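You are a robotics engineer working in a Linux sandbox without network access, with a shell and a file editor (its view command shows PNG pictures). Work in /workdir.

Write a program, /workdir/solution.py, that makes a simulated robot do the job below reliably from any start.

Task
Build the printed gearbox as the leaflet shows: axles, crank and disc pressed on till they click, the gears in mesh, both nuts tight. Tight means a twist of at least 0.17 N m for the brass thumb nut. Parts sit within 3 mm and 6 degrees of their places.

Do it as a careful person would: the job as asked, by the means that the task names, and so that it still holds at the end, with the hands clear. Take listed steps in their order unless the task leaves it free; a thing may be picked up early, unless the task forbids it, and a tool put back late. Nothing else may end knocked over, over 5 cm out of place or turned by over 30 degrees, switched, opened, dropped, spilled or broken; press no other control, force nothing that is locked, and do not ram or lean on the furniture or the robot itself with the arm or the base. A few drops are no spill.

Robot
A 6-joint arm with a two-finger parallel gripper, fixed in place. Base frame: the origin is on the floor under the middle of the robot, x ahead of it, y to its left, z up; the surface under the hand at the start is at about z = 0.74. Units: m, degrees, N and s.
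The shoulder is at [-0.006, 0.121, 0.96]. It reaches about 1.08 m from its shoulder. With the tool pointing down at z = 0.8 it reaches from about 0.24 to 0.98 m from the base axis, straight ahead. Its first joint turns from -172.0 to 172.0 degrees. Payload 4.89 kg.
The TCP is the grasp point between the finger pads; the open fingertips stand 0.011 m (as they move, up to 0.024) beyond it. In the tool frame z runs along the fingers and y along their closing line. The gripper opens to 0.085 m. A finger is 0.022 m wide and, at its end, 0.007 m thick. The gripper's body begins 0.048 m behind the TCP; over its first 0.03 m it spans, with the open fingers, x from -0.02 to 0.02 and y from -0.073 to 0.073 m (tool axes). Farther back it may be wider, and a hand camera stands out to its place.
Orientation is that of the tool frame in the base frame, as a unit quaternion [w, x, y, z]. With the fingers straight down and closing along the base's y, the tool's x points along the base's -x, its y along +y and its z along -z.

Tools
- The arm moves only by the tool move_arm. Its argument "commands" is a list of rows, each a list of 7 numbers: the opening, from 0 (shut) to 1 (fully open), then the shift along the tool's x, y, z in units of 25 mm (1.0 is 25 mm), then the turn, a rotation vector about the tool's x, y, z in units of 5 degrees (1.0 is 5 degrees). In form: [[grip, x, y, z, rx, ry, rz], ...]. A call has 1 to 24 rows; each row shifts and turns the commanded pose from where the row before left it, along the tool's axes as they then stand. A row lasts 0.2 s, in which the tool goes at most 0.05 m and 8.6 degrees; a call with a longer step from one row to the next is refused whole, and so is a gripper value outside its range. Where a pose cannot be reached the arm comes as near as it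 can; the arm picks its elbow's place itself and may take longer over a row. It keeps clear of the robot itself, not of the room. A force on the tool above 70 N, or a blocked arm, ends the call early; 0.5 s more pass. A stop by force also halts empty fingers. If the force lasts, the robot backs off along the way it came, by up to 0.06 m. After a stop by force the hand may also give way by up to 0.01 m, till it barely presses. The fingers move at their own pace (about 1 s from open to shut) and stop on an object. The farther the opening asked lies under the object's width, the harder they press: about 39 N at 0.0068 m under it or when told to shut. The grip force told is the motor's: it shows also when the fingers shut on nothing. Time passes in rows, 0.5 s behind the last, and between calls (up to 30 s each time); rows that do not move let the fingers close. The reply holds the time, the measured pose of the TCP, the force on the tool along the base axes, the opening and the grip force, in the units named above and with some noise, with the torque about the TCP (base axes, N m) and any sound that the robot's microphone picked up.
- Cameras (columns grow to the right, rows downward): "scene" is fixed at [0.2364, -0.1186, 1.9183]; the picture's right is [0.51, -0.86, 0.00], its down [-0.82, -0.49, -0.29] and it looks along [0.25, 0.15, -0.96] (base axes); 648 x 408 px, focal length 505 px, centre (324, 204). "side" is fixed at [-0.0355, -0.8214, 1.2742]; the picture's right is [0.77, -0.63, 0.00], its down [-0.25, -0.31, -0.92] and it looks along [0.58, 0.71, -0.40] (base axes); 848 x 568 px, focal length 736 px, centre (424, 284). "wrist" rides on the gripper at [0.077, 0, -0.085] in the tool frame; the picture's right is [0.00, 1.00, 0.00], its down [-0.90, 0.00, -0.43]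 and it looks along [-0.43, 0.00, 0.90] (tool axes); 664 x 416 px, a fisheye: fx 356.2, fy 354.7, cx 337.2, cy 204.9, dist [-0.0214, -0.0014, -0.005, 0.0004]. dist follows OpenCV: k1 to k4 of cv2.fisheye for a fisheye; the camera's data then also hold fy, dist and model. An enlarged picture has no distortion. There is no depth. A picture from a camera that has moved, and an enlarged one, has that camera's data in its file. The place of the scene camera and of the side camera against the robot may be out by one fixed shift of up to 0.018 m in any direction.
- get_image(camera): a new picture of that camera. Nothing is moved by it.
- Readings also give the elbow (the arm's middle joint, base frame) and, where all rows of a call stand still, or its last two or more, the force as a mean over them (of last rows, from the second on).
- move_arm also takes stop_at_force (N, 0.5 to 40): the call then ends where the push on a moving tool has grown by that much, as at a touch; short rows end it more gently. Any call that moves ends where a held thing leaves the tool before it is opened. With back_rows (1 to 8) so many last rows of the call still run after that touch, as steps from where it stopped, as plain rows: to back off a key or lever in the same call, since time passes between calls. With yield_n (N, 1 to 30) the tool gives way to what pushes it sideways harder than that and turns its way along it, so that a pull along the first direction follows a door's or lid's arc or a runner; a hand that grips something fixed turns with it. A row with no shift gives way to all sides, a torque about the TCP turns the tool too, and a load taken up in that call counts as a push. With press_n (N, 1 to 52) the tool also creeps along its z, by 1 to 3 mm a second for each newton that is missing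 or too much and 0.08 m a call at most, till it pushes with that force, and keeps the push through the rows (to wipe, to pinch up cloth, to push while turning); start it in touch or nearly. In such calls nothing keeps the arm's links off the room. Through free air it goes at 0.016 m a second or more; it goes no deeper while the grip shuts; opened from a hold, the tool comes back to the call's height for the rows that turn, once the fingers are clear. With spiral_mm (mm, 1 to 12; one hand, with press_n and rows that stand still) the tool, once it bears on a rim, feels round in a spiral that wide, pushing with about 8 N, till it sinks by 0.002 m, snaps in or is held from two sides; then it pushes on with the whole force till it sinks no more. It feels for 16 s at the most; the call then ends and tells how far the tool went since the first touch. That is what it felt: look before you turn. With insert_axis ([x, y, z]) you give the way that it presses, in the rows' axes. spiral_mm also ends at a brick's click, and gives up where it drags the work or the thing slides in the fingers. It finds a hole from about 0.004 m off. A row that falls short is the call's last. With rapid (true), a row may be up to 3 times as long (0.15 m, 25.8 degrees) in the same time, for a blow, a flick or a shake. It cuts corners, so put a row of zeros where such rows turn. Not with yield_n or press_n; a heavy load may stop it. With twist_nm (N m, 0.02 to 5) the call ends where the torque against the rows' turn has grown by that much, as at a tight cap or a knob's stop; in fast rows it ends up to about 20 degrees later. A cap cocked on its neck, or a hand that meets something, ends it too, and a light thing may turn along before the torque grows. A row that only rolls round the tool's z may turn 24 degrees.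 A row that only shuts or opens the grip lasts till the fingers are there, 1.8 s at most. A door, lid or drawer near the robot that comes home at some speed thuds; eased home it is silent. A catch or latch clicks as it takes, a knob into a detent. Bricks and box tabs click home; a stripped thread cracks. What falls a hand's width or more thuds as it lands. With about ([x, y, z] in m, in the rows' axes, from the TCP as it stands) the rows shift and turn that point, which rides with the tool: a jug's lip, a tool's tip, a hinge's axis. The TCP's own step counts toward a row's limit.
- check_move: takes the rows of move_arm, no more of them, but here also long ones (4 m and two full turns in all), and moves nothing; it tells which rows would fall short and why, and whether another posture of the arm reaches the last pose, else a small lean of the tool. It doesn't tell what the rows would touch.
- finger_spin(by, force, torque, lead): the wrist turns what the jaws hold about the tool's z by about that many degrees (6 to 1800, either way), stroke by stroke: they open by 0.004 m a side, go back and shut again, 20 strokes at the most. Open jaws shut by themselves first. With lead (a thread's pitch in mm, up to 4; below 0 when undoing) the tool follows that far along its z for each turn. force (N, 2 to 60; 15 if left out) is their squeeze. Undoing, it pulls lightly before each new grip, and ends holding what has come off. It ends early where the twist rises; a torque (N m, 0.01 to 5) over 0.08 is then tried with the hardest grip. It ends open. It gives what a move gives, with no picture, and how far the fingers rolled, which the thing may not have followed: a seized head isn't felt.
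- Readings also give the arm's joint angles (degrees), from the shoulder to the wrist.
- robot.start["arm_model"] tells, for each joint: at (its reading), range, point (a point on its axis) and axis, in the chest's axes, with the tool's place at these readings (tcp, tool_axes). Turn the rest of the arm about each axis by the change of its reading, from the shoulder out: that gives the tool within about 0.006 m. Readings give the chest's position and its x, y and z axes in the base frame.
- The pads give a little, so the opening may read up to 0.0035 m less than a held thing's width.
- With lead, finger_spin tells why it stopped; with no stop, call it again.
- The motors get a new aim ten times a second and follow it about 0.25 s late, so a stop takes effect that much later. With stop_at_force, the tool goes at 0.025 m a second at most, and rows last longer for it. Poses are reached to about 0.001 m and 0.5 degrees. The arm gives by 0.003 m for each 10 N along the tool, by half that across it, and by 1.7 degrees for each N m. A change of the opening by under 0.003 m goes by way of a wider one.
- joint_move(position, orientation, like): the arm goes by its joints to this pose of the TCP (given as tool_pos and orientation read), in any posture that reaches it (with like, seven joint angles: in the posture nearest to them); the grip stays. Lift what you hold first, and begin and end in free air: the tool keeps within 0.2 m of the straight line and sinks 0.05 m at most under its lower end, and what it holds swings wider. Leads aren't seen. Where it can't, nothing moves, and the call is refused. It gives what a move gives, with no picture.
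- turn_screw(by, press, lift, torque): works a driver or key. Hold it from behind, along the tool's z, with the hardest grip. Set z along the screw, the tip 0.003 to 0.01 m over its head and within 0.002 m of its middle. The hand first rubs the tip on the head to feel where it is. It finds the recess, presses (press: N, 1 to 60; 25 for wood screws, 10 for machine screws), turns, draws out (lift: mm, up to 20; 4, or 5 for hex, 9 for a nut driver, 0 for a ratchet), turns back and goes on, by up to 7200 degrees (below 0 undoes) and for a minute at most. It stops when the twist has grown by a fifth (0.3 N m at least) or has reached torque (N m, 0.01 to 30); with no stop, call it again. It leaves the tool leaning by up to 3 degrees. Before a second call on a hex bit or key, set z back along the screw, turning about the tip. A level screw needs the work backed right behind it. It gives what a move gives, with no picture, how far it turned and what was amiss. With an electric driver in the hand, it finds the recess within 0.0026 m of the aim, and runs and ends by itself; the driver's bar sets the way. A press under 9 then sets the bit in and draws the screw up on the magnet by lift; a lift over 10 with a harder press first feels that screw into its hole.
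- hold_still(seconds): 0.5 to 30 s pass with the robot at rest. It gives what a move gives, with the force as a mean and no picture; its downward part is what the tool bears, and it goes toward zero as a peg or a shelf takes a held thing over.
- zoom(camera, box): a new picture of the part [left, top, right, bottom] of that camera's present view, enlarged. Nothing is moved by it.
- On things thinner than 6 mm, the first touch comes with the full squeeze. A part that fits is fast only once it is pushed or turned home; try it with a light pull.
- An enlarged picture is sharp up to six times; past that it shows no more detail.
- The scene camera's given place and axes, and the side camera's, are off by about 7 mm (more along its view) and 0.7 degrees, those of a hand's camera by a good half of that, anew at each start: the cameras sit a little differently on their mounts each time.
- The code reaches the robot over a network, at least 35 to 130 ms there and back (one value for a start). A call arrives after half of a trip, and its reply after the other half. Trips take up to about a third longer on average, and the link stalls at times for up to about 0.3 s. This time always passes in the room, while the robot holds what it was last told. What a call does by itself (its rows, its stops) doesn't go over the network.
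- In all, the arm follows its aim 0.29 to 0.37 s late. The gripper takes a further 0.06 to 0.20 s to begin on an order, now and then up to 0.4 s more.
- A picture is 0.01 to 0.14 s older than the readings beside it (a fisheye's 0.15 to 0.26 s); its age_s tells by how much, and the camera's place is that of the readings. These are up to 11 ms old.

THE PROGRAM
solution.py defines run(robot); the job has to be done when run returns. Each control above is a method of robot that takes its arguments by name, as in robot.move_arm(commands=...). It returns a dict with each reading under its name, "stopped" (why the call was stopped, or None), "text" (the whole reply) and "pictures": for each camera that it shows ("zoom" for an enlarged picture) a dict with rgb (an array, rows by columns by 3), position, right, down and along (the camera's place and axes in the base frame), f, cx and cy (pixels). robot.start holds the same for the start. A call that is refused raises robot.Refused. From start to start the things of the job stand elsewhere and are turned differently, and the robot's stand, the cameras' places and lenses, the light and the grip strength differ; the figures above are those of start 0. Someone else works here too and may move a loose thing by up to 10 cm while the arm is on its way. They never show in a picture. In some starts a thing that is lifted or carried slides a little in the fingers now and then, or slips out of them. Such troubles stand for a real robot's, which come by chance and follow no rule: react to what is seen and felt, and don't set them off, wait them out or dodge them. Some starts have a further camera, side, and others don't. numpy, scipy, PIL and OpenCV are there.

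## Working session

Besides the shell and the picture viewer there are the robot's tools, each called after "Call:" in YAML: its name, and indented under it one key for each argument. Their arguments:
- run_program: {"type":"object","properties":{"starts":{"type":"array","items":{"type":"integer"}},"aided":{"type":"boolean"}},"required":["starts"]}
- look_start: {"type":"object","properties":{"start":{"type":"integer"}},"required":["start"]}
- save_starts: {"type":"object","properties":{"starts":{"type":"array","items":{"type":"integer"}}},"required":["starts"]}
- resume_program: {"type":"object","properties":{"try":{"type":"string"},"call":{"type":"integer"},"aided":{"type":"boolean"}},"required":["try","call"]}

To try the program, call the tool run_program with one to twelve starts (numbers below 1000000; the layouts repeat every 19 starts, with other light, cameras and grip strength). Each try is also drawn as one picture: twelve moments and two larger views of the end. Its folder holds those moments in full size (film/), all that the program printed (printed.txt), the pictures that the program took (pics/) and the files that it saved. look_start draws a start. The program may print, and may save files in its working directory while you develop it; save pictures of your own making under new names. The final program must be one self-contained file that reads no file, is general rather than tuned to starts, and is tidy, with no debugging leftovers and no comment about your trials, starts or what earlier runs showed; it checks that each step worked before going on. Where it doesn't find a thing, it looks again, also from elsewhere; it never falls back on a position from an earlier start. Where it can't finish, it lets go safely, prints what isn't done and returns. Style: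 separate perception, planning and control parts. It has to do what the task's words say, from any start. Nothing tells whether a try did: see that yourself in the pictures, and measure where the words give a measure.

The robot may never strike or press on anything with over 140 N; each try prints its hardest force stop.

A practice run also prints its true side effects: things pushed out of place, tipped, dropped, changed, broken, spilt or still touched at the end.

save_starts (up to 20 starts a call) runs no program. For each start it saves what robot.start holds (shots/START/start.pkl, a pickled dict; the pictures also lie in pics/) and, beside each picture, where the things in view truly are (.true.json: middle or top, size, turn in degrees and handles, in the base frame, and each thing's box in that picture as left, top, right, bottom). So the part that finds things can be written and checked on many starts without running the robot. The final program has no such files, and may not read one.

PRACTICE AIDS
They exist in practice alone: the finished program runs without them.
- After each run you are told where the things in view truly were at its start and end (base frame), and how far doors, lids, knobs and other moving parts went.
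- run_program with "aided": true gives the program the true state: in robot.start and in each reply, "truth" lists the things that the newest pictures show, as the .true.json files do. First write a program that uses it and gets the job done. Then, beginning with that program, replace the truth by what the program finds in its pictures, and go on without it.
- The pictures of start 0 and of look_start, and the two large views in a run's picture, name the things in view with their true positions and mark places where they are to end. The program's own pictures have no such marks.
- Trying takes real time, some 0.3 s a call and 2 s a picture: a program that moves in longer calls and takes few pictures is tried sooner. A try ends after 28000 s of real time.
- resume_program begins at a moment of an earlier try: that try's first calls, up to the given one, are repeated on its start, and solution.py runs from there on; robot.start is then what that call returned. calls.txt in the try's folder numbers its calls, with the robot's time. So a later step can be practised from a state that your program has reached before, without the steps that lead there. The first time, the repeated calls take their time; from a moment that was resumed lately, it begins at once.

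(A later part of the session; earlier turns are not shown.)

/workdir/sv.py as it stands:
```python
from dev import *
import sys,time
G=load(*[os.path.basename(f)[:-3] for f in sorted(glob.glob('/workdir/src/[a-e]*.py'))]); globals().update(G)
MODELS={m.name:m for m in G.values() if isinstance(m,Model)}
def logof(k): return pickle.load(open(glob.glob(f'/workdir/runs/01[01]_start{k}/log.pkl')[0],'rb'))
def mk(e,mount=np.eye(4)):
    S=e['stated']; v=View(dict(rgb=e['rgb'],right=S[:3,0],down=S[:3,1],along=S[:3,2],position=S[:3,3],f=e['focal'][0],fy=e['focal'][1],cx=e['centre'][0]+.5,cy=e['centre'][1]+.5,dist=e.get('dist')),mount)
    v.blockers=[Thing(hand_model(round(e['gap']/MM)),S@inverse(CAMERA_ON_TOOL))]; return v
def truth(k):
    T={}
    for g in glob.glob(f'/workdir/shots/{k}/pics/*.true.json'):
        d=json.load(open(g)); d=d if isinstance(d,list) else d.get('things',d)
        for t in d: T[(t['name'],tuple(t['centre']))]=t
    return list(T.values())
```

```bash
cd /workdir; cat src/f_ctl.py src/g_scout.py
```

```text
# ======================================================================== control

GIVE = 0.3 * MM    # how far the arm gives along the tool for each newton


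class Mishap(Exception):
    """Something went amiss that another attempt may mend."""


class Impasse(Exception):
    """The work cannot go on."""


class Arm:
    """The robot's calls in terms of poses."""

    def __init__(self, robot):
        self.robot = robot
        self.kinematics = Kinematics(robot.start)
        self.lens = robot.start["pictures"].get("wrist") or robot.get_image(camera="wrist")["pictures"]["wrist"]
        self.bias = apply(View(self.lens).stated, inverse(CAMERA_ON_TOOL)[:3, 3]) - robot.start["tool_pos"]
        self.mount = np.eye(4)
        self.held = None        # the part in the hand, in the tool's frame
        self.width = 0.0        # of that part, between the pads
        self.lost_at = None     # where a part last slipped out
        self.clicked = False    # whether a click was heard since this was last cleared
        self.read(robot.start)
        self.lose_track()
        self.opening = min(self.gap, WIDEST)

    @property
    def load(self):
        return self.held.at(self.pose @ self.held.pose)

    def read(self, reply):
        w, x, y, z = reply["orientation"]
        self.pose = frame(reply["tool_pos"] + self.bias, axes=Rotation.from_quat([x, y, z, w]).as_matrix())
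        self.gap, self.squeeze = reply["finger_gap"], reply["finger_force"]
        self.force, self.reply = np.array(reply["ft_force"]), reply
        self.clicked = self.clicked or bool(re.search("heard:.*(snap|click)", reply["text"]))
        return reply

    @property
    def fell_short(self):
        return "out of reach" in self.reply["text"]

    def send(self, rows, **options):
        """Runs rows, and tells why they were stopped if they were."""
        try:
            return self.read(self.robot.move_arm(commands=rows, **options))["stopped"]
        except self.robot.Refused as refusal:
            raise Mishap(f"a move was refused: {refusal}") from refusal

    def follow(self, poses, still=1, **options):
        """Runs through the poses; tells whether the arm got through without a stop."""
        grip = float(np.clip(self.opening / WIDEST, 0, 1))
        poses = [*poses] + [poses[-1] if poses else self.aim] * still
        for first in range(0, len(poses), 24):
            path = [self.aim, *poses[first:first + 24]]
            steps = [inverse(before) @ after for before, after in zip(path, path[1:])]
            rows = [[grip, *(step[:3, 3] / 0.025).tolist(), *(rotation_vector(step) / 5).tolist()] for step in steps]
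            stopped = self.send(rows, **options)
            if not (stopped or options or self.fell_short) and length(self.pose[:3, 3] - path[-1][:3, 3]) > 3 * MM:
                stopped = self.send([[grip] + [0] * 6] * 4)
            self.track(path, stopped, "press_n" in options)
            if self.held and self.gap < self.width - 5 * MM:
                self.lost_at, self.held = self.load.middle, None
                raise Mishap("it slipped out of the fingers")
            if stopped:
                return False
        return True

    def track(self, path, stopped, pressed):
        """Keeps up with the commanded pose, from which the next rows will start."""
        here = self.pose[:3, 3]
        strides = length(np.diff([pose[:3, 3] for pose in path], axis=0))
        self.aim = path[-1]
        self.doubt += (0.003 * strides.sum()) ** 2
        if stopped and "on the row's line" in stopped:
            row = min(int(re.search(r"row (\d+)", stopped).group(1)), len(path) - 1)
            before, line = path[row - 1], path[row][:3, 3] - path[row - 1][:3, 3]
            self.aim = shifted(before, line * ((here - before[:3, 3]) @ line) / (line @ line + 1e-12))
        elif stopped or self.fell_short:
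            self.lose_track()
        elif pressed:
            self.aim = shifted(self.aim, UP * (here[2] - self.aim[2, 3] - self.force[2] * GIVE))
            self.doubt += (0.5 * MM) ** 2
        elif strides.sum() > 2 * MM and length(self.force) < 2:
            scatter = (0.5 * MM if strides.max() < 6 * MM else 1.4 * MM) ** 2
            gain = self.doubt / (self.doubt + scatter)
            self.aim = shifted(self.aim, gain * (here - self.aim[:3, 3]))
            self.aim = turned(self.aim, 0.3 * rotation_vector(self.pose @ inverse(self.aim)), self.aim[:3, 3])
            self.doubt *= 1 - gain

    def lose_track(self):
        self.aim, self.doubt = self.pose, MM ** 2

    def move(self, goal, step=45 * MM, **options):
        return self.follow(self.kinematics.blend(self.aim, goal, step), **options)

    def shift(self, offset, **options):
        return self.move(shifted(self.aim, offset), **options)

    def set_fingers(self, opening, **options):
        self.opening = opening
        self.follow([], **options)

    def spin(self, **options):
        self.read(self.robot.finger_spin(**options))
        self.opening = self.gap
        self.lose_track()

    def view(self, centre=None, radius=0.0):
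        """A picture from the hand camera: all that it sees, or an enlarged part around a point."""
        if centre is None:
            picture = self.robot.get_image(camera="wrist")["pictures"]["wrist"]
        else:
            whole = View(self.lens)
            whole.stated = self.pose @ CAMERA_ON_TOOL
            whole.remount(self.mount)
            half = np.clip(radius / whole.pixel(centre), 56, whole.size[1] / 2)
            middle = np.clip(whole.project(centre), half, whole.size - half)
            box = np.r_[middle - half, middle + half].round().astype(int).tolist()
            picture = self.robot.zoom(camera="wrist", box=box)["pictures"]["zoom"]
        view = View(picture, self.mount)
        self.pose = view.stated @ inverse(CAMERA_ON_TOOL)
        view.blockers.append(Thing(hand_model(round(self.gap / MM)), self.pose))
        return view


SURVEY = [(-0.36, 0.67), (-0.12, 0.67), (0.12, 0.67), (0.02, 0.26), (-0.12, 0.26), (-0.36, 0.26),
          (-0.36, -0.15), (-0.12, -0.15), (0.12, -0.15)]
#              aside, distance, turn, pitch, roll, bearing
CALIBRATION = [(0, 0.27, 0, -15, 0, 25), (0, 0.27, 0, 30, 0, 20), (0, 0.2, 0, 0, 0, 15), (0.12, 0.33, 0, 0, 0, 15),
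               (-0.12, 0.33, 0, 0, 0, 15), (0, 0.27, 80, 15, 20, 15), (0, 0.22, 140, 0, 0, 15),
               (0, 0.27, -80, 15, -20, 15), (0, 0.36, -130, 10, 0, 15)]


class Scout:
    """Takes the hand about the bench, and keeps up with what stands where."""

    def __init__(self, arm):
        self.arm = arm
        self.bench = Bench(self.glimpse())
        self.planner = Planner(arm.kinematics, self.bench)

    def glimpse(self):
        """The bench's frame from any camera; the arm swings aside till one of them shows it."""
        arm, pictures = self.arm, self.arm.robot.start["pictures"]
        for swing in (0, -45, 45, -90, 90, None):
            for picture in pictures.values():
                pose = find_bench(View(picture), TABLE)
                if pose is not None:
                    return pose
            if swing is not None:
                arm.move(frame(direction(swing) * 0.5 + UP * (TABLE + 0.42), axes=hand_axes(swing)), still=2)
                pictures = {name: arm.robot.get_image(camera=name)["pictures"][name] for name in pictures}
        raise Impasse("no camera shows the bridge bar")

    def outward(self, point):
        return heading(point - self.arm.kinematics.origin)

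    def travel(self, goals, space=None):
        """Goes to the first of the goals to which there is a clear way, and tells whether there was one."""
        arm, space = self.arm, space or self.planner.space()
        for goal in islice(goals, 10):
            route = space.route(arm.aim, goal, arm.gap, arm.held)
            if route is not None:
                if not arm.follow(route, still=2) or length(arm.pose[:3, 3] - goal[:3, 3]) > 8 * MM:
                    raise Mishap("the hand was stopped on its way")
                return True
        return False

    def masked(self, view, *things):
        """The view behind some things and the part in the hand."""
        return view.behind([*things, self.arm.load] if self.arm.held else things)

    def scan(self, wishes, distance, bearing, *doubtful):
        """Whole pictures of some points, each from about a given side."""
        space = self.planner.space(*doubtful)
        return [self.masked(self.arm.view()) for target, yaw in wishes
                if self.travel(space.viewpoints(target, distance, yaw, bearing), space)]

    def survey(self, *doubtful, turn=0):
        bench = self.bench.pose
        return self.scan([(apply(bench, (x, y, 0)), heading(bench[:3, 0]) + turn) for x, y in SURVEY], 0.37, 15, *doubtful)

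    def scan_around(self, point, turns=(0, 70, -70), distance=0.33, bearing=15):
        return self.scan([(point, self.outward(point) + turn) for turn in turns], distance, bearing)

    def explore(self):
        """Finds the fixtures, the base, the error of the camera's mount and the parts."""
        bench = self.bench
        for turn in (0, 40, -40):
            doubtful = [bench.leaflet.at(shifted(bench.leaflet.pose, bench.pose[:3, :3] @ (-0.02, y, 0))) for y in (-0.11, 0.09)]
            views = self.survey(*doubtful, turn=turn)
            bench.find_fixtures(views)
            if self.calibrate(find_base([view.behind([bench.leaflet]) for view in views], bench.pose)):
                break
        else:
            raise Impasse("the base was not found")
        for view in views:
            view.remount(self.arm.mount)
        bench.find_fixtures(views)
        for fit in bench.resting_parts(views):
            if bench.missing[fit.model]:
                bench.loose.append(fit)
        if bench.missing:
            self.seek(bench.base.position)

    def calibrate(self, base):
        """Finds the camera's mount from pictures of the base, and tells whether they agree."""
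        bench, deck, views = self.bench, base.position + UP * DECK * MM, []
        space, yaw = Space(self.arm.kinematics, bench.table + 0.075, [bench.leaflet]), self.outward(deck)
        for aside, distance, turn, *lean in CALIBRATION:
            pose = space.lookout(deck + direction(yaw + 90) * aside, distance, yaw + turn, *lean)
            if space.free(pose) and self.travel([pose], space):
                views.append(self.arm.view(deck, 0.13))
        if len(views) < 4:
            return False
        mount, base = calibrate(views, base)
        if base.match > 0.6:
            self.arm.mount, bench.base, bench.pose[2, 3] = mount, base, base.position[2]
        return base.match > 0.6

    def seek(self, near):
        """Looks for the missing parts around a point, then closer and from more sides, then all over the bench."""
        bench, spot = self.bench, self.bench.support(near)
        for look in (lambda: self.scan_around(spot), lambda: self.scan_around(spot, (-135, -45, 45, 135), 0.25, 35),
                     self.survey, lambda: self.survey(turn=60), lambda: self.survey(turn=-60)):
            views = look()
            bench.drop_absent(views)
            for find in (bench.resting_parts, bench.stray_parts):
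                for fit in find(views)[:4]:
                    part = self.examine(fit) if bench.missing[fit.model] else None
                    bench.loose += bench.new_among([part] if part else [])
                if not bench.missing:
                    return

    def close_up(self, part, turn):
        """An enlarged picture of a part with nothing before it, if there is a place from which to take one."""
        space = self.planner.space(part, without=part)
        others = [thing for thing in space.things if thing is not part]
        if not self.travel(space.viewpoints(part.middle, 0.2, self.outward(part.middle) + turn, 20, others), space):
            return []
        view = self.arm.view(part.middle, max(part.model.radius, part.model.height / 2) + 0.025)
        return [view.behind(thing for thing in others if thing.distance(part.middle)[0] < 0.15)]

    def examine(self, part):
        """A part as it looks from close by, or None if it does not show there."""
        views, fit = [], Thing(part.model, part.pose)
        for turn in (0, 70, -70):
            views += self.close_up(part, turn)
            if views and self.bench.bears(part):
                fit = fit_part(views, part.model, part.tip, part.footing)
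                if fit.match < 0.15:
                    return None
                if fit.match > 0.65 and (len(views) > 1 or not part.tip):
                    return fit
        if len(views) > 1:
            other = self.bench.fit_anyhow(views, part.model, part.middle)
            fit = other if other.match > fit.match + 0.07 else fit
        return fit if fit.match > LIKELY else None

    def revisit(self, part):
        """A loose part as it is now, or None if it has gone; a neighbour that has gone is looked for at once."""
        bench, fit = self.bench, self.examine(part)
        bench.loose.remove(part)
        if fit is None:
            return None
        gone = bench.drop_absent([self.arm.view().behind([fit])])
        bench.loose.append(fit)
        if gone:
            self.seek(gone[0])
        return fit if fit in bench.loose else None

    def seek_base(self):
        bench = self.bench
        base = find_base([view.behind([bench.leaflet]) for view in self.scan_around(bench.base.position)], bench.pose)
        bench.base = base.at(frame(np.r_[base.position[:2], bench.table], base.yaw))

    def on_pin(self, step):
        """The part of a step on its pin, or None if it does not show there from any of three sides."""
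        bench, place, fits = self.bench, apply(self.bench.base.pose, step.place), []
        for turn in (None, 90, -90):
            if turn is not None:
                self.travel(self.planner.space().viewpoints(place, 0.22, bench.base.yaw + turn, 30))
            view = self.arm.view(place, 0.09)
            bench.follow_base(view.behind([Thing(step.model, bench.base.pose @ frame(step.place))]))
            fits.append(fit_on_pin(view.behind(bench.fixed), step.model, bench.base, step.place, (step.entry - step.seat) * MM))
            if fits[-1].match > 0.55:
                break
        return max((fit for fit in fits if fit.match > LIKELY), key=lambda fit: fit.match, default=None)
```

```bash
cd /workdir; cat src/h_build.py; cat cfg.py tail_drop.py tail_dev.py tr.sh mk.py
```

```text
class Builder:
    """Fetches the parts and fits them, checking each one before the next."""

    def __init__(self, arm, scout):
        self.arm, self.scout, self.bench, self.planner = arm, scout, scout.bench, scout.planner
        self.slid = 0.0         # how far the part in the hand was seen to slide in the fingers
        self.tries = 0          # how often it was brought to its place with this grip
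        self.over_pin = False   # whether the part of this step has been over its pin since it was last taken
        self.last_seen = self.bench.base.position

    # ---------------------------------------------------------------- taking a part

    def choose(self, step):
        """A grip on a loose part for the step; None if a part had first to be drawn into the open."""
        bench, awkward = self.bench, []
        if bench.missing[step.model]:
            self.scout.seek(self.last_seen)
        parts = [part for part in bench.loose if part.model is step.model]
        if not parts:
            raise Impasse(f"no {step.model.name} was found")
        for part in sorted(parts, key=lambda part: (part.match < SURE, length(part.middle - bench.base.middle))):
            self.last_seen, part = part.middle, self.scout.revisit(part) if part in bench.loose else None
            if part is None:
                raise Mishap("it is no longer where it was")
            grip = self.planner.grip(part, step)
            if grip is not None:
                return grip
            awkward.append(part)
        if not any(self.drag(part) for part in awkward):
            raise Mishap("it cannot be gripped where it lies")
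        return None

    def drag(self, part):
        """Bears lightly on a part with the shut fingertips and draws it aside; tells whether there was a way to."""
        arm, plan = self.arm, self.planner.dragging(part)
        if plan is None:
            return False
        pose, way = plan
        arm.set_fingers(0, still=2)
        if not self.scout.travel([shifted(pose, UP * 0.015)]):
            return False
        arm.move(shifted(pose, -UP * 3 * MM), step=2 * MM, stop_at_force=3)
        arm.shift(way, step=4 * MM, press_n=3, **self.downward())
        part.pose = shifted(part.pose, (arm.pose[:3, 3] - pose[:3, 3]) * [1, 1, 0])
        self.rise(part.cloud[:, 2].max() + 0.02)
        return True

    def grasp(self, grip):
        """Comes down on a part, shuts the fingers, and sees how it sits in them."""
        arm, bench, part = self.arm, self.bench, grip.part
        radius, rise = max(part.model.radius, 0.03) + 0.01, part.cloud[:, 2].max() + 8 * MM - lowest(grip.pose, grip.width)
        arm.set_fingers(grip.opening)
        if not self.scout.travel([shifted(grip.pose, UP * rise)]):
            raise Mishap("there is no way to it")
        seen = refit([arm.view(part.middle, radius).behind(bench.fixed)], part)
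        if seen.match < min(0.3, part.match / 2):
            raise Mishap("it is no longer where it was")
        down = arm.move(shifted(grip.pose, seen.middle - part.middle), step=5 * MM, stop_at_force=8)
        if down:
            arm.set_fingers(0, still=2)
        if not down or abs(arm.gap + 0.5 * MM - grip.width) > 3 * MM:
            self.planner.failed.append(grip.pose)
            raise Mishap("the fingers did not shut on it as they should" if down else "the fingers met something")
        closing = arm.pose[:3, 1]
        across = (arm.pose[:3, 3] - seen.position) @ closing - (grip.pose[:3, 3] - part.position) @ grip.pose[:3, 1]
        view = arm.view(part.middle, radius).behind(bench.fixed)
        held = fit_in_hand(view, seen.at(shifted(seen.pose, closing * across)), arm.pose, direction(heading(closing) + 90), 3 * MM)
        arm.held, arm.width, self.slid, self.tries = held.at(inverse(arm.pose) @ held.pose), grip.width, 0.0, 0
        bench.loose = [other for other in bench.loose if length(other.middle - part.middle) > MM]

    def look_at_hold(self, view):
        """Sees whether the part has slid or swung in the fingers."""
        arm = self.arm
        load = fit_in_hand(view, arm.load, arm.pose, arm.pose[:3, 2], 12 * MM)
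        if load.match < 0.5:
            load = fit_in_hand(view, arm.load, arm.pose, arm.pose[:3, 2], 12 * MM, apply(arm.pose, UP * 12 * MM))
        self.slid += length(load.middle - arm.load.middle)
        arm.held = load.at(inverse(arm.pose) @ load.pose)

    def rise(self, level):
        """Takes the hand and its load up above a level; an empty hand opens wide if there is room."""
        arm = self.arm
        for _ in range(2):
            bottom = min(lowest(arm.aim, arm.gap), arm.load.cloud[:, 2].min() if arm.held else np.inf)
            if arm.move(arm.kinematics.drawn_in(shifted(arm.aim, UP * max(0.0, level - bottom))), step=15 * MM):
                break
        if not arm.held and self.planner.space().room(arm.aim, WIDEST) > 3 * MM:
            arm.set_fingers(WIDEST, still=2)

    def let_go(self, clear_of):
        self.arm.held = None
        self.arm.set_fingers(min(self.arm.gap + 10 * MM, WIDEST), still=2)
        self.rise(clear_of)

    def park(self):
        """Sets the part in the hand down on a free spot."""
        arm, self.over_pin = self.arm, False
        for height in (0.03, 0.02):
            pose = self.planner.parking(arm.held, arm.width, self.last_seen)
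            if pose is None or not self.scout.travel([shifted(pose, UP * height)]):
                raise Mishap("there is no place to set it down")
            self.look_at_hold(arm.view(arm.load.middle, 0.06))
        arm.move(shifted(pose, -UP * (MM + self.slid)), step=2 * MM, stop_at_force=4)
        load = arm.load
        tip = 90 if load.model is AXLE else 0 if tilt(load.pose) < 70 else load.tip
        part = resting(load.model, tip, heading(load.pose[:3, 2]) if tip else load.yaw, self.bench.support(load.footing))
        self.last_seen = part.middle
        self.bench.loose.append(part)
        self.let_go(load.cloud[:, 2].max() + 0.02)

    def fetch(self, step):
        """Takes a part for the step, setting it down and taking it anew where the first grip will not do."""
        arm, self.over_pin = self.arm, False
        for _ in range(6):
            grip = self.choose(step)
            if grip is not None:
                self.grasp(grip)
                arm.move(arm.kinematics.drawn_in(shifted(arm.aim, UP * 0.03)), step=10 * MM)
                if grip.direct:
                    return
                self.park()
        raise Mishap("it could not be taken upright")

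    # ---------------------------------------------------------------- fitting it

    def misplacement(self, part, step):
        """How far a part is from the place of a step, along the axes of the base."""
        return apply(inverse(self.bench.base.pose), part.position) - step.place

    def height(self, step):
        return self.misplacement(self.arm.load, step)[2]

    def offset(self, step):
        return length(self.misplacement(self.arm.load, step)[:2])

    def downward(self):
        """What tells a pressing call which way is down."""
        down = -self.arm.aim[2, :3]
        return {} if down[2] > 0.9995 else {"insert_axis": down.tolist()}

    def sight(self, step):
        """Sees the part and the base anew, and tells how far the part is out of line."""
        view = self.arm.view(self.arm.load.position, 0.07)
        self.look_at_hold(view)
        if not self.bench.follow_base(self.scout.masked(view)):
            self.scout.seek_base()
            return np.inf
        return self.offset(step) + tilt(self.arm.load.pose) * MM / 2

    def sink(self, step, over, stride):
        seated = self.planner.seated(self.arm.held, step, heading(self.arm.aim[:3, 1]) - 90)
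        self.arm.move(shifted(seated, UP * ((step.entry - step.seat) * MM + over + self.slid)), step=stride)

    def line_up(self, step):
        """Brings the part just over its pin or hole, as the pictures show the two."""
        arm, self.tries = self.arm, self.tries + 1
        for _ in range(3):
            seated = self.planner.seating(arm.held, arm.width, step, slack=2)
            if seated is None or not self.scout.travel([shifted(seated, UP * (HOVER - step.seat * MM))]):
                self.park()
                raise Mishap("there is no way to its place with this grip")
            self.over_pin, arm.clicked = True, False
            if self.sight(step) < 3 * MM:
                break
        else:
            raise Mishap("it could not be lined up")
        if step.model is AXLE:
            self.sink(step, 12 * MM, 15 * MM)
            if self.sight(step) == np.inf:
                raise Mishap("the base was not where it had been")
        for _ in range(3):
            self.sink(step, 7 * MM, 3 * MM)
            self.sink(step, 3.5 * MM, 2 * MM)
            if self.offset(step) < 0.8 * MM:
                break

    def lower(self, step):
        """Slides the part down its pin till it bears; teeth are turned into mesh, and a part that catches is eased on."""
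        arm, caught = self.arm, np.inf
        for _ in range(6):
            arm.shift(-UP * (self.height(step) + 4 * MM + self.slid), step=2.5 * MM, stop_at_force=9 if step.clicks else 6)
            height = self.height(step)
            if height < (step.loose + 3.5) * MM or step.clicks and arm.clicked:
                return
            if step.model in DRIVEN_BY and height < 13 * MM:
                wiggle = 0.7 * TOOTH * np.sin(np.linspace(0, 2 * np.pi, 20))
                arm.follow([turned(arm.aim, UP * turn, arm.load.position) for turn in wiggle], press_n=2, **self.downward())
            elif height < caught - 5 * MM:
                caught = height
                arm.follow([], still=2, press_n=5 if step.model is NUT else 8, spiral_mm=3, **self.downward())
            else:
                break
        if self.height(step) > (step.entry - step.seat - 10) * MM:
            raise Mishap(f"it stuck {self.height(step) / MM:.0f} mm above its place")

    def fasten(self, step):
        """Presses or screws the part home if it needs that, and takes the hand off it."""
        arm = self.arm
        if step.clicks:
            arm.follow([], still=4, press_n=0.5 * arm.squeeze, **self.downward())
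        arm.shift(UP * max(0.0, arm.force[2] - 1) * GIVE)
        if step.model is NUT:
            self.tighten(step)
        self.let_go(self.bench.table + (DECK + max(step.seat + step.model.height / MM, 68) + 25) * MM)
        if step.clicks and not arm.clicked:
            raise Mishap("it did not click")

    def tighten(self, step):
        """Runs the nut down its stud till it resists a twist well over the one asked for."""
        arm, torque = self.arm, float(np.clip(0.0095 * self.arm.squeeze, 0.2, 0.25))
        underside = arm.load.position[2] - max(0.0, self.height(step) - step.loose * MM)
        too_high, arm.held = lowest(arm.pose, arm.width) - underside - 2 * MM, None
        if abs(too_high) > 1.5 * MM:
            arm.set_fingers(arm.width + 8 * MM, still=2)
            arm.shift(-UP * too_high, step=2 * MM)
        for _ in range(6):
            arm.spin(by=1800, lead=1.0, torque=torque)
            arm.set_fingers(0, still=2)
            if abs(arm.gap - arm.width) > 3 * MM:
                raise Mishap("it is no longer between the fingers")
            arm.move(turned(arm.aim, -UP * 16, arm.aim[:3, 3]), twist_nm=0.2)
            if "torque" in (arm.reply["stopped"] or ""):
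                return
        raise Mishap("it did not come tight")

    def push_home(self, part):
        """Presses on a part with the shut fingertips, harder and harder till it clicks."""
        arm = self.arm
        face = apply(part.pose, UP * max(solid.high for solid in part.model.solids if solid.distance(np.zeros(2)) < 0))
        arm.set_fingers(0, still=2)
        if not self.scout.travel(self.planner.pushing(face, 0.03), self.planner.space(part)):
            raise Mishap("there is no way to press on it")
        arm.clicked = False
        arm.shift(-UP * 0.035, step=3 * MM, stop_at_force=5)
        for force in (12, 20, 30):
            if not arm.clicked:
                arm.follow([], still=6, press_n=force)
        self.rise(face[2] + 0.05)

    def fit(self, step):
        """Takes a part to its place and fastens it there."""
        if self.arm.held and self.tries >= 2:
            self.park()
        if not self.arm.held:
            self.fetch(step)
        self.line_up(step)
        self.lower(step)
        self.fasten(step)

    def mend(self, step, part):
        """Goes on with a part that is on its pin, but no longer in the hand."""
        high = self.misplacement(part, step)[2] > SEATED
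        if step.clicks:
            if high or not self.arm.clicked:
                self.push_home(part)
        elif high or step.model is NUT:
            grip = self.planner.grip(part, step)
            if grip is None:
                raise Mishap("it cannot be gripped on its pin")
            self.grasp(grip)
            self.lower(step)
            self.fasten(step)

    def inspect(self, step):
        """Checks by a picture that the part is in its place, and enters it as fitted."""
        part = self.scout.on_pin(step)
        if part is None:
            raise Mishap("it does not show in its place")
        if self.misplacement(part, step)[2] > SEATED:
            raise Mishap(f"it sits {self.misplacement(part, step)[2] / MM:.0f} mm too high")
        self.bench.fitted.append(Thing(step.model, frame(step.place, part.yaw - self.bench.base.yaw)))

    def withdraw(self):
        """After a mishap: takes the hand up out of the work, with the part if it still has it."""
        arm, level = self.arm, self.bench.table + DECK * MM + HOVER
        if arm.lost_at is not None:
            self.last_seen, arm.lost_at = arm.lost_at, None
        elif self.over_pin:
            self.last_seen = arm.pose[:3, 3]
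        if arm.held or arm.opening > 0:
            self.rise(level)
        else:
            self.let_go(level)

    def carry_out(self, step):
        """Does a step, mending what goes amiss."""
        self.over_pin = False
        for attempt in range(12):
            try:
                if attempt:
                    self.withdraw()
                part = self.scout.on_pin(step) if self.over_pin and not self.arm.held else None
                if part is None:
                    self.fit(step)
                else:
                    self.mend(step, part)
                return self.inspect(step)
            except Mishap as mishap:
                print(f"{step}: {mishap}")
        raise Impasse(f"{step} could not be fitted")

    def finish(self):
        """Leaves the hand empty, open and well above the work."""
        with suppress(Mishap):
            self.withdraw()
            if self.arm.held:
                self.park()
        with suppress(Mishap):
            if self.arm.held:
                self.arm.shift(-UP * (self.arm.load.footing[2] - self.bench.table), step=4 * MM, stop_at_force=4)
        self.let_go(self.bench.table + 0.2)


def run(robot):
    arm, left = Arm(robot), list(STEPS)
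    try:
        scout = Scout(arm)
        scout.explore()
        builder = Builder(arm, scout)
        try:
            while left:
                builder.carry_out(left[0])
                del left[0]
        finally:
            builder.finish()
    except (Mishap, Impasse, robot.Refused) as trouble:
        print(f"Stopped: {trouble}")
    print("Not done: " + ", ".join(map(str, left)) if left else "The gearbox is built.")

CAP = 1900; SKIP_NUT = True
def DROP(step):
    if 'first' not in _S: _S['first'] = int(_S['rng'].choice([0, 4, 7, 8, 11, 15]))
    return 0.9 if step >= _S['first'] else 0
_wy = Planner.wanted_yaw
def _wy2(self, model):
    a, p = _wy(self, model)
    return (a + TOOTH / 2, p) if model in DRIVEN_BY else (a, p)
Planner.wanted_yaw = _wy2


# ---- induced drops (development only)
import sys as _sys, zlib as _z
class _Dropper:
    def __init__(self, robot):
        self._r = robot; self.rng = np.random.default_rng(_z.crc32(robot.start['pictures']['wrist']['rgb'].tobytes())); self.count = Counter(); _S['rng'] = self.rng
    def __getattr__(self, n): return getattr(self._r, n)
    def get_image(self, **k):
        r = self._r.get_image(**k); self.truth(r); return r
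    def zoom(self, **k):
        r = self._r.zoom(**k); self.truth(r); return r
    def truth(self, r):
        try: self.truth2(r)
        except Exception as e: _log('truth error', repr(e), str(r.get('truth'))[:300])
    def truth2(self, r):
        if _S.get('dropped') == _S.get('step', -1) and r.get('truth'):
            T = r['truth']; T = T if isinstance(T, list) else T.get('things', T); key = STEPS[_S['step']].model.name.split()[0]
            if isinstance(T, dict): T = [t for v in T.values() for t in (v['things'] if isinstance(v, dict) else v)]
            txt = '; '.join(f"{np.array(t['centre']) * 1000} t{t.get('tilt')} y{t.get('yaw')}" for t in T if key in t['name'].split() and ('pillar' in t['name']) == (key == 'pillar'))
            if txt and txt != _S.get('truthtxt'): _S['truthtxt'] = txt; _log('   TRUTH', txt)
    def move_arm(self, commands, **k):
        if _S.get('t', 0) > CAP and not _S.get('capped'): _S['capped'] = 1; raise Impasse('time cap')
        f = _sys._getframe(1); names = []
        while f: names.append(f.f_code.co_name); f = f.f_back
        arm, st = _S.get('arm'), _S.get('step')
        if arm and arm.held and 'travel' in names and 'line_up' in names and len(commands) > 8 and not self.count[st]:
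            self.count[st] += 1
            if self.rng.random() < DROP(st):
                n = int(self.rng.integers(1, len(commands) - 1)); o = (arm.gap + 0.008) / WIDEST
                rows = commands[:n] + [[o, *r[1:]] for r in commands[n:n + 3]]
                self._r.move_arm(commands=rows)
                r = dict(self._r.move_arm(commands=[[0, 0, 0, 0, 0, 0, 0]] * 3)); r['stopped'] = 'stopped in row 1: the held thing left the tool'
                _S['dropped'] = st; print('INDUCED DROP', STEPS[st].model.name, f'row {n} of {len(commands)}'); return r
        return self._r.move_arm(commands=commands, **k)
def _tighten(self, step):
    self.arm.held = None; self.arm.spin(by=360, lead=1.0, torque=0.2); globals()['SEATED'] = 8 * MM
if SKIP_NUT: Builder.tighten = _tighten
_run0 = _run
def _run(robot): _run0(_Dropper(robot))


# ---- development logging
import pickle as _pk, time as _time, traceback as _tb, builtins as _bi
np.set_printoptions(suppress=True, linewidth=220, precision=4)
_out = open('trace.txt', 'w'); _pics = []; _S = {}
def _log(*a):
    _bi.print(f"{_S.get('t', 0):7.1f}", *a, file=_out, flush=True)
def print(*a):
    _bi.print(f"{_S.get('t', 0):.0f}", *a); _log('!!', *a)
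def _fmt(t):
    if t is None: return 'None'
    return f"{t.model.name} {(t.position * 1000).round(1)} yaw {t.yaw:.1f} tilt {tilt(t.pose):.1f} m {t.match:.2f}"
_read = Arm.read
def _read2(self, reply):
    _read(self, reply); _S['t'] = reply['time']; _S['arm'] = self
    extra = [l for l in reply['text'].split('\n') if l and not l.startswith(('time', 'tool_pos', 'orientation', 'ft_force', 'moment', 'finger_', 'joint', 'elbow', 'chest', 'stopped', 'mean force', 'truth'))]
    import sys
    f = sys._getframe(1); names = []
    while f and len(names) < 3:
        if f.f_code.co_name not in ('follow', 'move', 'shift', '_w', '<listcomp>', '<lambda>'): names.append(f.f_code.co_name)
        f = f.f_back
    h = ''
    if self.held is not None and 'bench' in _S: h = 'held@' + str((apply(inverse(_S['bench'].base.pose), self.load.position) * 1000 - [0, 0, DECK]).round(1))
    _log('  ', '<'.join(names[:2]), (self.pose[:3, 3] * 1000).round(1), h, 'F', reply['ft_force'], 'Mz', reply['moment'][2], 'gap', reply['finger_gap'], reply['finger_force'], str(extra)[:200] if extra else '', (reply['stopped'] or '')[:130])
    return reply
Arm.read = _read2
_view = Arm.view
def _view2(self, centre=None, radius=0.0):
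    import sys
    v = _view(self, centre, radius); f = sys._getframe(1); names = []
    while f and len(names) < 2:
        if f.f_code.co_name not in ('view', '_w', '<listcomp>', '<lambda>'): names.append(f.f_code.co_name)
        f = f.f_back
    v.entry = dict(n=len(_pics), t=_S['t'], tag='<'.join(names), step=_S.get('step'), jpg=cv2.imencode('.jpg', v.rgb, [1, 96, cv2.IMWRITE_JPEG_SAMPLING_FACTOR, cv2.IMWRITE_JPEG_SAMPLING_FACTOR_444])[1], stated=v.stated, focal=v.focal, centre=v.centre, dist=v.fisheye, gap=self.gap, mount=self.mount, things=[],
                   blockers=[(b.model.name, b.pose) for b in (_S['bench'].fixed if 'bench' in _S and _S['bench'].base else [])], loose=[(b.model.name, b.pose, b.match) for b in (_S['bench'].loose if 'bench' in _S else [])], held=self.held and (self.held.model.name, self.held.pose))
    _pics.append(v.entry); _log('   pic', v.entry['n'], v.entry['tag']); _S['view'] = v
    return v
Arm.view = _view2
def _note(t):
    if t is not None and 'view' in _S: _S['view'].entry['things'].append((t.model.name, t.pose, t.match))
def _wrap(owner, name, after):
    old = getattr(owner, name) if owner else globals()[name]
    def _w(*a, **k):
        t0 = _time.process_time(); r = old(*a, **k); after(r, _time.process_time() - t0, *a); return r
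    if owner: setattr(owner, name, _w)
    else: globals()[name] = _w
def _a(r, dt, views, model, tip, point):
    if views[-1].fisheye is None: _note(r); _log(' fit', _fmt(r))
_wrap(None, 'fit_part', _a)
def _a(r, dt, views, part, *a):
    _note(r)
    if views[0].fisheye is None or r.match < 0.4: _log(' refit', _fmt(r), 'moved', ((r.position - part.position) * 1000).round(1))
_wrap(None, 'refit', _a)
def _a(r, dt, view, part, tool, *more):
    _note(r); d = (inverse(tool) @ r.pose)[:3, 3] - (inverse(tool) @ part.pose)[:3, 3]
    _log(' in hand', 'SWING' if len(more) > 2 else '', r.model.name, 'SLID' if length(d) > .0007 else '', 'moved', (d * 1000).round(1), 'tilt %.1f m %.2f (was %.2f)' % (tilt(r.pose), r.match, part.match))
_wrap(None, 'fit_in_hand', _a)
def _a(r, dt, view, model, base, place, span):
    _note(r); _log(' on pin', model.name, ((apply(inverse(base.pose), r.position) - place) * 1000).round(1), 'yaw %.1f m %.2f' % (wrap(r.yaw - base.yaw), r.match))
_wrap(None, 'fit_on_pin', _a)
def _a(r, dt, self, view): _note(self.base); _log(' base', r, _fmt(self.base))
_wrap(Bench, 'follow_base', _a)
def _a(r, dt, self, base): _S['bench'] = self.bench; _log('calibrated', r, (self.arm.mount[:3, 3] * 1000).round(1), self.bench.base and _fmt(self.bench.base))
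_wrap(Scout, 'calibrate', _a)
def _lst(r): return '; '.join(f"{p.model.name} {(p.middle * 1000).round()} {p.match:.2f}" + (' t%d' % tilt(p.pose) if tilt(p.pose) > 5 else '') for p in r)
def _a(r, dt, self, views): _log('resting %.0fs' % dt, _lst(r))
_wrap(Bench, 'resting_parts', _a)
def _a(r, dt, self, views): _log('stray %.0fs' % dt, _lst(r))
_wrap(Bench, 'stray_parts', _a)
def _a(r, dt, self, views):
    if r: _log('ABSENT', (np.array(r) * 1000).round().tolist(), [m.name for m in self.missing])
_wrap(Bench, 'drop_absent', _a)
def _a(r, dt, self, views, model, point):
    if views[-1].fisheye is None: _note(r); _log(' anyhow %.0fs' % dt, _fmt(r))
_wrap(Bench, 'fit_anyhow', _a)
def _a(r, dt, self, part): _log(' dragging %.0fs' % dt, r and (round(180 - tilt(r[0])), r[1]))
_wrap(Planner, 'dragging', _a)
def _a(r, dt, self, part, step): _log(' grip %.0fs' % dt, r and f"pitch {180 - tilt(r.pose):.0f} yaw {heading(r.pose[:3, 1]) - 90:.0f} held {((inverse(r.pose) @ r.part.pose)[:3, 3] * 1000).round(1)} w {r.width:.3f} o {r.opening:.3f} direct {r.direct} cost {r.cost:.1f}")
_wrap(Planner, 'grip', _a)
_carry = Builder.carry_out
def _carry2(self, step):
    _S['step'] = STEPS.index(step); _log('=====', _S['step'], step); return _carry(self, step)
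Builder.carry_out = _carry2
_run = run
def run(robot):
    try: _run(robot)
    except Exception: print(_tb.format_exc()[-1500:])
    b = _S.get('bench')
    _pk.dump(dict(pics=_pics, bench=b and dict(pose=b.pose, leaflet=b.leaflet.pose, trays=[t.pose for t in b.trays])), open('log.pkl', 'wb')); _out.close()
#!/bin/bash
# tr.sh run from to
awk -v a=$2 -v b=$3 '$1+0>=a && $1+0<=b' runs/$1/trace.txt | sed -E 's/stopped in row//; s/the force on the tool changed by as much as was asked.*/FORCE/; s/it sank and bears again.*(\[.the tool went)/SANK \1/; s/the tool went since the first touch//; s/ +/ /g; s/<carry_out//' | cut -c1-${4:-200}
import sys,glob
s=''.join(open(f).read() for f in sorted(glob.glob('/workdir/src/*.py')))
for f in sys.argv[1:]: s+=open(f).read()
compile(s,'solution.py','exec'); open('/workdir/solution.py','w').write(s); print(s.count('\n'),'lines')
```

```bash
cd /workdir; cat src/b_geom.py | sed -n 1,280p
```

```text
# ======================================================================== geometry

def rotation(vector):
    """Matrix of a rotation vector given in degrees."""
    return cv2.Rodrigues(np.radians(np.asarray(vector, float)))[0]


def rotation_vector(matrix):
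    return Rotation.from_matrix(matrix[:3, :3]).as_rotvec(degrees=True)


def frame(position=(0, 0, 0), yaw=0.0, axes=None):
    pose = np.eye(4)
    pose[:3, :3] = rotation(UP * yaw) if axes is None else axes
    pose[:3, 3] = position
    return pose


def inverse(pose):
    return frame(-pose[:3, :3].T @ pose[:3, 3], axes=pose[:3, :3].T)


def apply(pose, points):
    return np.asarray(points, float) @ pose[:3, :3].T + pose[:3, 3]


def shifted(pose, offset):
    return frame(offset) @ pose


def turned(pose, vector, centre):
    """The pose turned by a rotation vector about a point."""
    turn = rotation(vector)
    return frame(centre - turn @ centre, axes=turn) @ pose


def heading(vector):
    return float(np.degrees(np.arctan2(vector[1], vector[0])))


def direction(yaw):
    return np.array([np.cos(np.radians(yaw)), np.sin(np.radians(yaw)), 0.0])


def wrap(angle, period=360.0):
    return (angle + period / 2) % period - period / 2


def tilt(pose):
    """Angle between the z axis of a pose and the vertical."""
    return float(np.degrees(np.arccos(np.clip(pose[2, 2], -1, 1))))


def length(vector):
    return np.linalg.norm(vector, axis=-1)


class Solid:
    """An upright prism between two heights; it is given in millimetres."""

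    def __init__(self, half, low, high, centre=(0, 0), round_=False, bevels=(0, 0)):
        self.half, self.centre = np.array(half) * MM, np.array(centre) * MM
        self.low, self.high, self.round, self.bevels = low * MM, high * MM, round_, np.array(bevels) * MM

    def moved(self, offset):
        (x, y, z), (low, high) = offset / MM, np.array([self.low, self.high]) / MM
        return Solid(self.half / MM, low + z, high + z, self.centre / MM + (x, y), self.round, self.bevels / MM)

    def outline(self):
        """Points along the rim and their outward normals."""
        if self.round:
            angle = np.linspace(0, 2 * np.pi, int(np.clip(self.half[0] * 5000, 24, 72)), False)
            normals = np.stack([np.cos(angle), np.sin(angle)], 1)
            return self.centre + normals * self.half, normals
        points, normals = [], []
        for normal in np.array([[1, 0], [0, 1], [-1, 0], [0, -1]]):
            along = normal[::-1] * self.half
            run = np.linspace(-0.88, 0.88, int(np.clip(length(along) * 700, 4, 50)))
            points.append(self.centre + normal * self.half + run[:, None] * along)
            normals.append(np.tile(normal, (len(run), 1)))
        return np.vstack(points), np.vstack(normals).astype(float)

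    def distance(self, points):
        """Horizontal distance of points from the footprint, negative inside it."""
        offset = points[..., :2] - self.centre
        if self.round:
            return length(offset) - self.half[0]
        outside = abs(offset) - self.half
        return length(np.maximum(outside, 0)) + np.minimum(outside.max(-1), 0)

    @cached_property
    def shell(self):
        """A few points whose hull is about the solid."""
        rim = np.array([(1, 1), (1, -1), (-1, -1), (-1, 1)]) * self.half
        if self.round:
            rim = np.array([direction(angle)[:2] for angle in range(0, 360, 20)]) * length(self.outline()[0] - self.centre).mean()
        return np.vstack([np.column_stack([rim + self.centre, np.full(len(rim), z)]) for z in (self.low, self.high)])

    def surface(self, spacing):
        """Points that cover the walls and both faces."""
        runs = [np.linspace(-half, half, int(2 * half / spacing) + 2) for half in self.half]
        face = np.stack(np.meshgrid(*runs), -1).reshape(-1, 2)
        if self.round:
            radius = self.half[0] - self.distance(self.centre + self.half * [1, 0])
            rim = np.array([direction(a)[:2] for a in np.linspace(0, 360, int(7 * radius / spacing) + 5, False)]) * radius
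            face = np.vstack([face[length(face) < radius], rim])
        else:
            rim = face[(abs(face) == self.half).any(1)]
        levels = np.linspace(self.low, self.high, int((self.high - self.low) / spacing) + 2)
        layers = [(face if z in (self.low, self.high) else rim, z) for z in levels]
        return np.vstack([np.column_stack([layer + self.centre, np.full(len(layer), z)]) for layer, z in layers])

    def hides(self, points, eye, skin=0.3 * MM):
        """Which of the lines from the points to the eye pass through the solid."""
        start = (points - (*self.centre, (self.low + self.high) / 2)).T.copy()
        ray = (eye - points + 1e-12).T.copy()
        half = np.array([[*self.half, (self.high - self.low) / 2]]).T - skin
        first, second = (-half - start) / ray, (half - start) / ray
        enter, leave = np.minimum(first, second).max(0), np.maximum(first, second).min(0)
        if self.round:
            square = ray[0] ** 2 + ray[1] ** 2
            nearest = -(start[0] * ray[0] + start[1] * ray[1]) / square
            spread = nearest ** 2 - (start[0] ** 2 + start[1] ** 2 - half[0] ** 2) / square
            chord = np.sqrt(np.maximum(spread, 0))
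            enter, leave = np.maximum(enter, nearest - chord), np.minimum(leave, nearest + chord)
        return np.maximum(enter, 0) < np.minimum(leave, 1)


def cylinder(radius, low=0, high=0, centre=(0, 0), bevels=(0, 0)):
    return Solid((radius, radius), low, high, centre, True, bevels)


def block(half_x, half_y, low=0, high=0, centre=(0, 0)):
    return Solid((half_x, half_y), low, high, centre)


class Cog(Solid):
    """A toothed wheel of module 2 with a tooth on the x axis."""

    def __init__(self, teeth, low, high):
        super().__init__((teeth - 2.5,) * 2, low, high, round_=True, bevels=(1.5, 1.5))
        self.teeth = teeth

    def outline(self):
        root = self.half[0] / MM
        flank = [(root + 1.5, 1.45, 0.1, 1), (root + 3.3, 0.9, 0.3, 0.95)]
        tooth = np.array(flank + [(x, -y, nx, -ny) for x, y, nx, ny in flank] + [(root + 4.4, 0, 1, 0)])
        turns = [rotation(UP * 360 / self.teeth * k)[:2, :2].T for k in range(self.teeth)]
        return np.vstack([tooth[:, :2] @ t for t in turns]) * MM, np.vstack([tooth[:, 2:] @ t for t in turns])

    def distance(self, points):
        return super().distance(points) - 4.5 * MM


@dataclass(eq=False)
class Model:
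    """The shape of a thing: solids, and outlines (holes, prints) marked on their faces."""
    name: str
    colour: str
    solids: list
    marks: list = field(default_factory=list)    # (solid, height in mm, +1 on an upper face or -1 on a lower one)
    period: float = 0.0                          # the turn after which it looks the same; 0 if it is round
    tips: tuple = ()                             # how far it may have tipped when it does not stand upright

    @cached_property
    def height(self):
        return max(solid.high for solid in self.solids)

    @cached_property
    def radius(self):
        return max(length(solid.outline()[0]).max() for solid in self.solids)

    @cached_property
    def cloud(self):
        return np.vstack([solid.surface(4 * MM if solid.half.min() < 30 * MM else 10 * MM) for solid in self.solids])

    @cached_property
    def corners(self):
        return np.array([(*(solid.centre + solid.half * (x, y)), z) for solid in self.solids
                         for x, y, z in product((-1, 1), (-1, 1), (solid.low, solid.high))])

    @cached_property
    def box(self):
        low, high = self.corners.min(0) / MM, self.corners.max(0) / MM
        return block(*(high - low)[:2] / 2, low[2], high[2], (high + low)[:2] / 2)

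    def distance(self, points):
        """Distance of points from the model, negative inside it."""
        nearest = np.full(len(points), np.inf)
        for solid in self.solids:
            across, upward = solid.distance(points), np.maximum(solid.low - points[:, 2], points[:, 2] - solid.high)
            outside = np.hypot(np.maximum(across, 0), np.maximum(upward, 0))
            nearest = np.minimum(nearest, outside + np.minimum(np.maximum(across, upward), 0))
        return nearest

    @cached_property
    def rims(self):
        """All rims as rows of: point, outward normal, facing, and whether a wall starts there."""
        rims = [(s, z, facing, 1) for s in self.solids
                for z, facing in ((s.low + s.bevels[0], -1), (s.high - s.bevels[1], 1))]
        rims += [(s, z * MM, facing, 0) for s, z, facing in self.marks]
        rows = []
        for solid, z, facing, walled in rims:
            points, normals = solid.outline()
            one = np.ones((len(points), 1))
            rows.append(np.hstack([points, one * z, normals, one * 0, one * facing, one * walled]))
        return np.vstack(rows)

    def edges(self, eye):
        """Points, tangents and weights of the edges that face an eye given in the model's frame."""
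        points, normals, facing, walled = self.rims[:, :3], self.rims[:, 3:6], self.rims[:, 6], self.rims[:, 7] > 0
        face = (eye[2] - points[:, 2]) * facing > 0
        wall = (((eye - points) * normals).sum(1) > 0) & walled
        shown = face | wall
        found = [(points[shown], np.cross(UP, normals[shown]), np.where(face & wall, 0.3, 1.0)[shown])]
        for solid in self.solids:
            away = eye[:2] - solid.centre
            if solid.round and not isinstance(solid, Cog) and length(away) > 1.5 * solid.half[0]:
                spread = np.degrees(np.arccos(solid.half[0] / length(away)))
                count = int((solid.high - solid.low) * min(1.0, length(away) / abs(eye[2] - solid.high)) / (1.5 * MM))
                heights = np.linspace(solid.low, solid.high, count + 2)[1:-1]
                for side in (-spread, spread):
                    foot = np.r_[solid.centre, 0] + direction(heading(away) + side) * solid.half[0]
                    found.append((foot + heights[:, None] * UP, np.tile(UP, (count, 1)), np.ones(count)))
        return [np.concatenate(column) for column in zip(*found)]


@dataclass(eq=False)
class Thing:
    """A model at a pose."""
    model: Model
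    pose: np.ndarray
    match: float = 0.0

    @property
    def position(self):
        return self.pose[:3, 3]

    @property
    def middle(self):
        return apply(self.pose, UP * self.model.height / 2)

    @property
    def yaw(self):
        return heading(self.pose[:3, 1]) - 90

    @property
    def cloud(self):
        return apply(self.pose, self.model.cloud)

    @property
    def tip(self):
        """The nearest of the ways in which it can rest."""
        return min((0, *self.model.tips), key=lambda tip: abs(tip - tilt(self.pose)))

    @property
    def footing(self):
        return np.r_[self.cloud[:, :2].mean(0), self.cloud[:, 2].min()]

    def at(self, pose):
        return Thing(self.model, pose, self.match)

    def reversed(self):
        """The thing turned end over end."""
        return self.at(turned(self.pose, self.pose[:3, 0] * 180, self.middle))

    def distance(self, points):
        return self.model.distance(apply(inverse(self.pose), np.atleast_2d(points)))

    def hides(self, points, eye):
        back = inverse(self.pose)
        points, eye = apply(back, points), apply(back, eye)
        hidden = self.model.box.hides(points, eye)
        if hidden.any():
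            hidden[hidden] = np.any([solid.hides(points[hidden], eye) for solid in self.model.solids], axis=0)
        return hidden
```

```bash
cd /workdir; ./tr.sh 016_start7 455 520 | head -60; cat rp.py; cat show.py
```

```text
 455.9 send<fasten [566.2 155.3 833. ] held@[-57.5 0.3 0. ] F [0.9, 0.7, -0.7] Mz 0.0 gap 0.0173 23.6 
 457.4 send<set_fingers [566.2 155.3 833. ] F [0.0, 0.1, 0.7] Mz -0.01 gap 0.0276 0.0 
 459.0 send<rise [565.7 154.1 877.7] F [-0.4, 0.3, -0.8] Mz 0.05 gap 0.0276 0.0 
 460.9 send<set_fingers [565.8 154.2 877.8] F [0.6, 0.1, 0.4] Mz -0.03 gap 0.0853 0.0 
 460.9 pic 77 on_pin<inspect
 460.9 base True base [564.1 97.5 739.1] yaw -92.4 tilt 0.0 m 0.85
 460.9 on pin pinion [ 0.1 0.2 -0.6] yaw 15.0 m 0.76
 460.9 ===== 8 the blue gear at x = -19 mm
 467.5 send<travel [655.9 -86.5 910.4] F [-0.5, 0.4, 0.2] Mz -0.01 gap 0.0853 0.0 
 471.0 send<travel [ 875.7 -164.6 847.6] F [0.3, -0.6, -0.6] Mz -0.01 gap 0.0853 0.0 
 471.0 pic 78 close_up<examine
 471.0 fit blue gear [ 861.5 -143.1 739.1] yaw 88.0 tilt 0.0 m 0.83
 471.0 pic 79 revisit<choose
 471.0 grip 12s pitch 0 yaw -47 held [ 0. 0. 33.5] w 0.027 o 0.041 direct True cost 6.1
 485.5 send<set_fingers [ 875.7 -164.7 847.6] F [0.4, 0.1, -0.7] Mz 0.01 gap 0.0418 0.0 
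 485.5 !! the blue gear at x = -19 mm: there is no way to it
 498.2 send<rise [ 876.9 -165.3 864.5] F [-0.4, 0.2, 0.2] Mz -0.01 gap 0.0418 0.1 
 500.0 send<set_fingers [ 877. -165.2 864.4] F [-0.6, -0.1, 0.5] Mz 0.02 gap 0.0852 0.1 
 501.6 send<travel [ 879.6 -163.8 849.3] F [0.7, -0.2, 0.7] Mz 0.02 gap 0.0852 0.0 
 501.6 pic 80 close_up<examine
 501.6 fit blue gear [ 861.8 -142.9 739.1] yaw 60.3 tilt 0.0 m 0.76
 501.6 pic 81 revisit<choose
 501.6 grip 12s pitch 0 yaw -45 held [ 0. 0. 33.5] w 0.027 o 0.041 direct True cost 6.1
 515.9 send<set_fingers [ 879.6 -163.8 849.3] F [-0.7, -0.4, 0.4] Mz 0.0 gap 0.0412 0.1 
 515.9 !! the blue gear at x = -19 mm: there is no way to it
from show import *
def replay(run, ns, at=None):
    """views ns of a run and the bench as known at picture `at`"""
    L=LOG(run); P=L['pics']; b=L['bench']; B=Bench(b['pose']); B.leaflet=Thing(LEAFLET,b['leaflet']); B.trays=[Thing(m,p) for m,p in zip((AXLE_TRAY,BAR_TRAY),b['trays'])]
    e=P[at] if at is not None else next(e for e in P[ns[-1]:] if e['blockers'])
    bl=e['blockers']; B.base=Thing(BASE,bl[3][1]); B.fitted=[Thing(MODELS[n],inverse(B.base.pose)@p) for n,p in bl[4:]]
    B.loose=[Thing(MODELS[n],p,m) for n,p,m in (e if at is not None else P[ns[-1]])['loose']]
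    return [mk2(dict(P[n],mount=P[-1]['mount'])) for n in ns],B
def lst(r): return '; '.join(f"{p.model.name} {(p.middle * 1000).round()} {p.match:.2f}" + (' t%d' % tilt(p.pose) if tilt(p.pose) > 5 else '') for p in r)
def kin(k): return Kinematics(pickle.load(open(f'shots/{k%19}/start.pkl','rb')))
from sv import *
def LOG(r): return pickle.load(open(glob.glob(f'/workdir/runs/{r}/log.pkl')[0],'rb'))
def mk2(e):
    e=dict(e,rgb=cv2.imdecode(e['jpg'],1)); return mk(e,e['mount'])
if __name__=='__main__':
    ims=[]
    for r,ns in zip(sys.argv[2::2],sys.argv[3::2]):
        L=LOG(r)['pics']
        for n in ns.split(','):
            e=L[int(n.rstrip('r'))]; v=mk2(e); v.blockers+=[Thing(MODELS[a],p) for a,p in e['blockers'] if a not in [t[0] for t in e['things']]]
            im=overlay(v,[] if n.endswith('r') else [Thing(MODELS[t[0]],t[1]) for t in e['things']]); cv2.putText(im,f"{r[-7:]} {n} {e['tag']}",(5,22),0,.7,(0,255,255),2); ims.append(im)
    mont(ims[:12],'v/a.png',int(sys.argv[1]),1560//int(sys.argv[1]))
```

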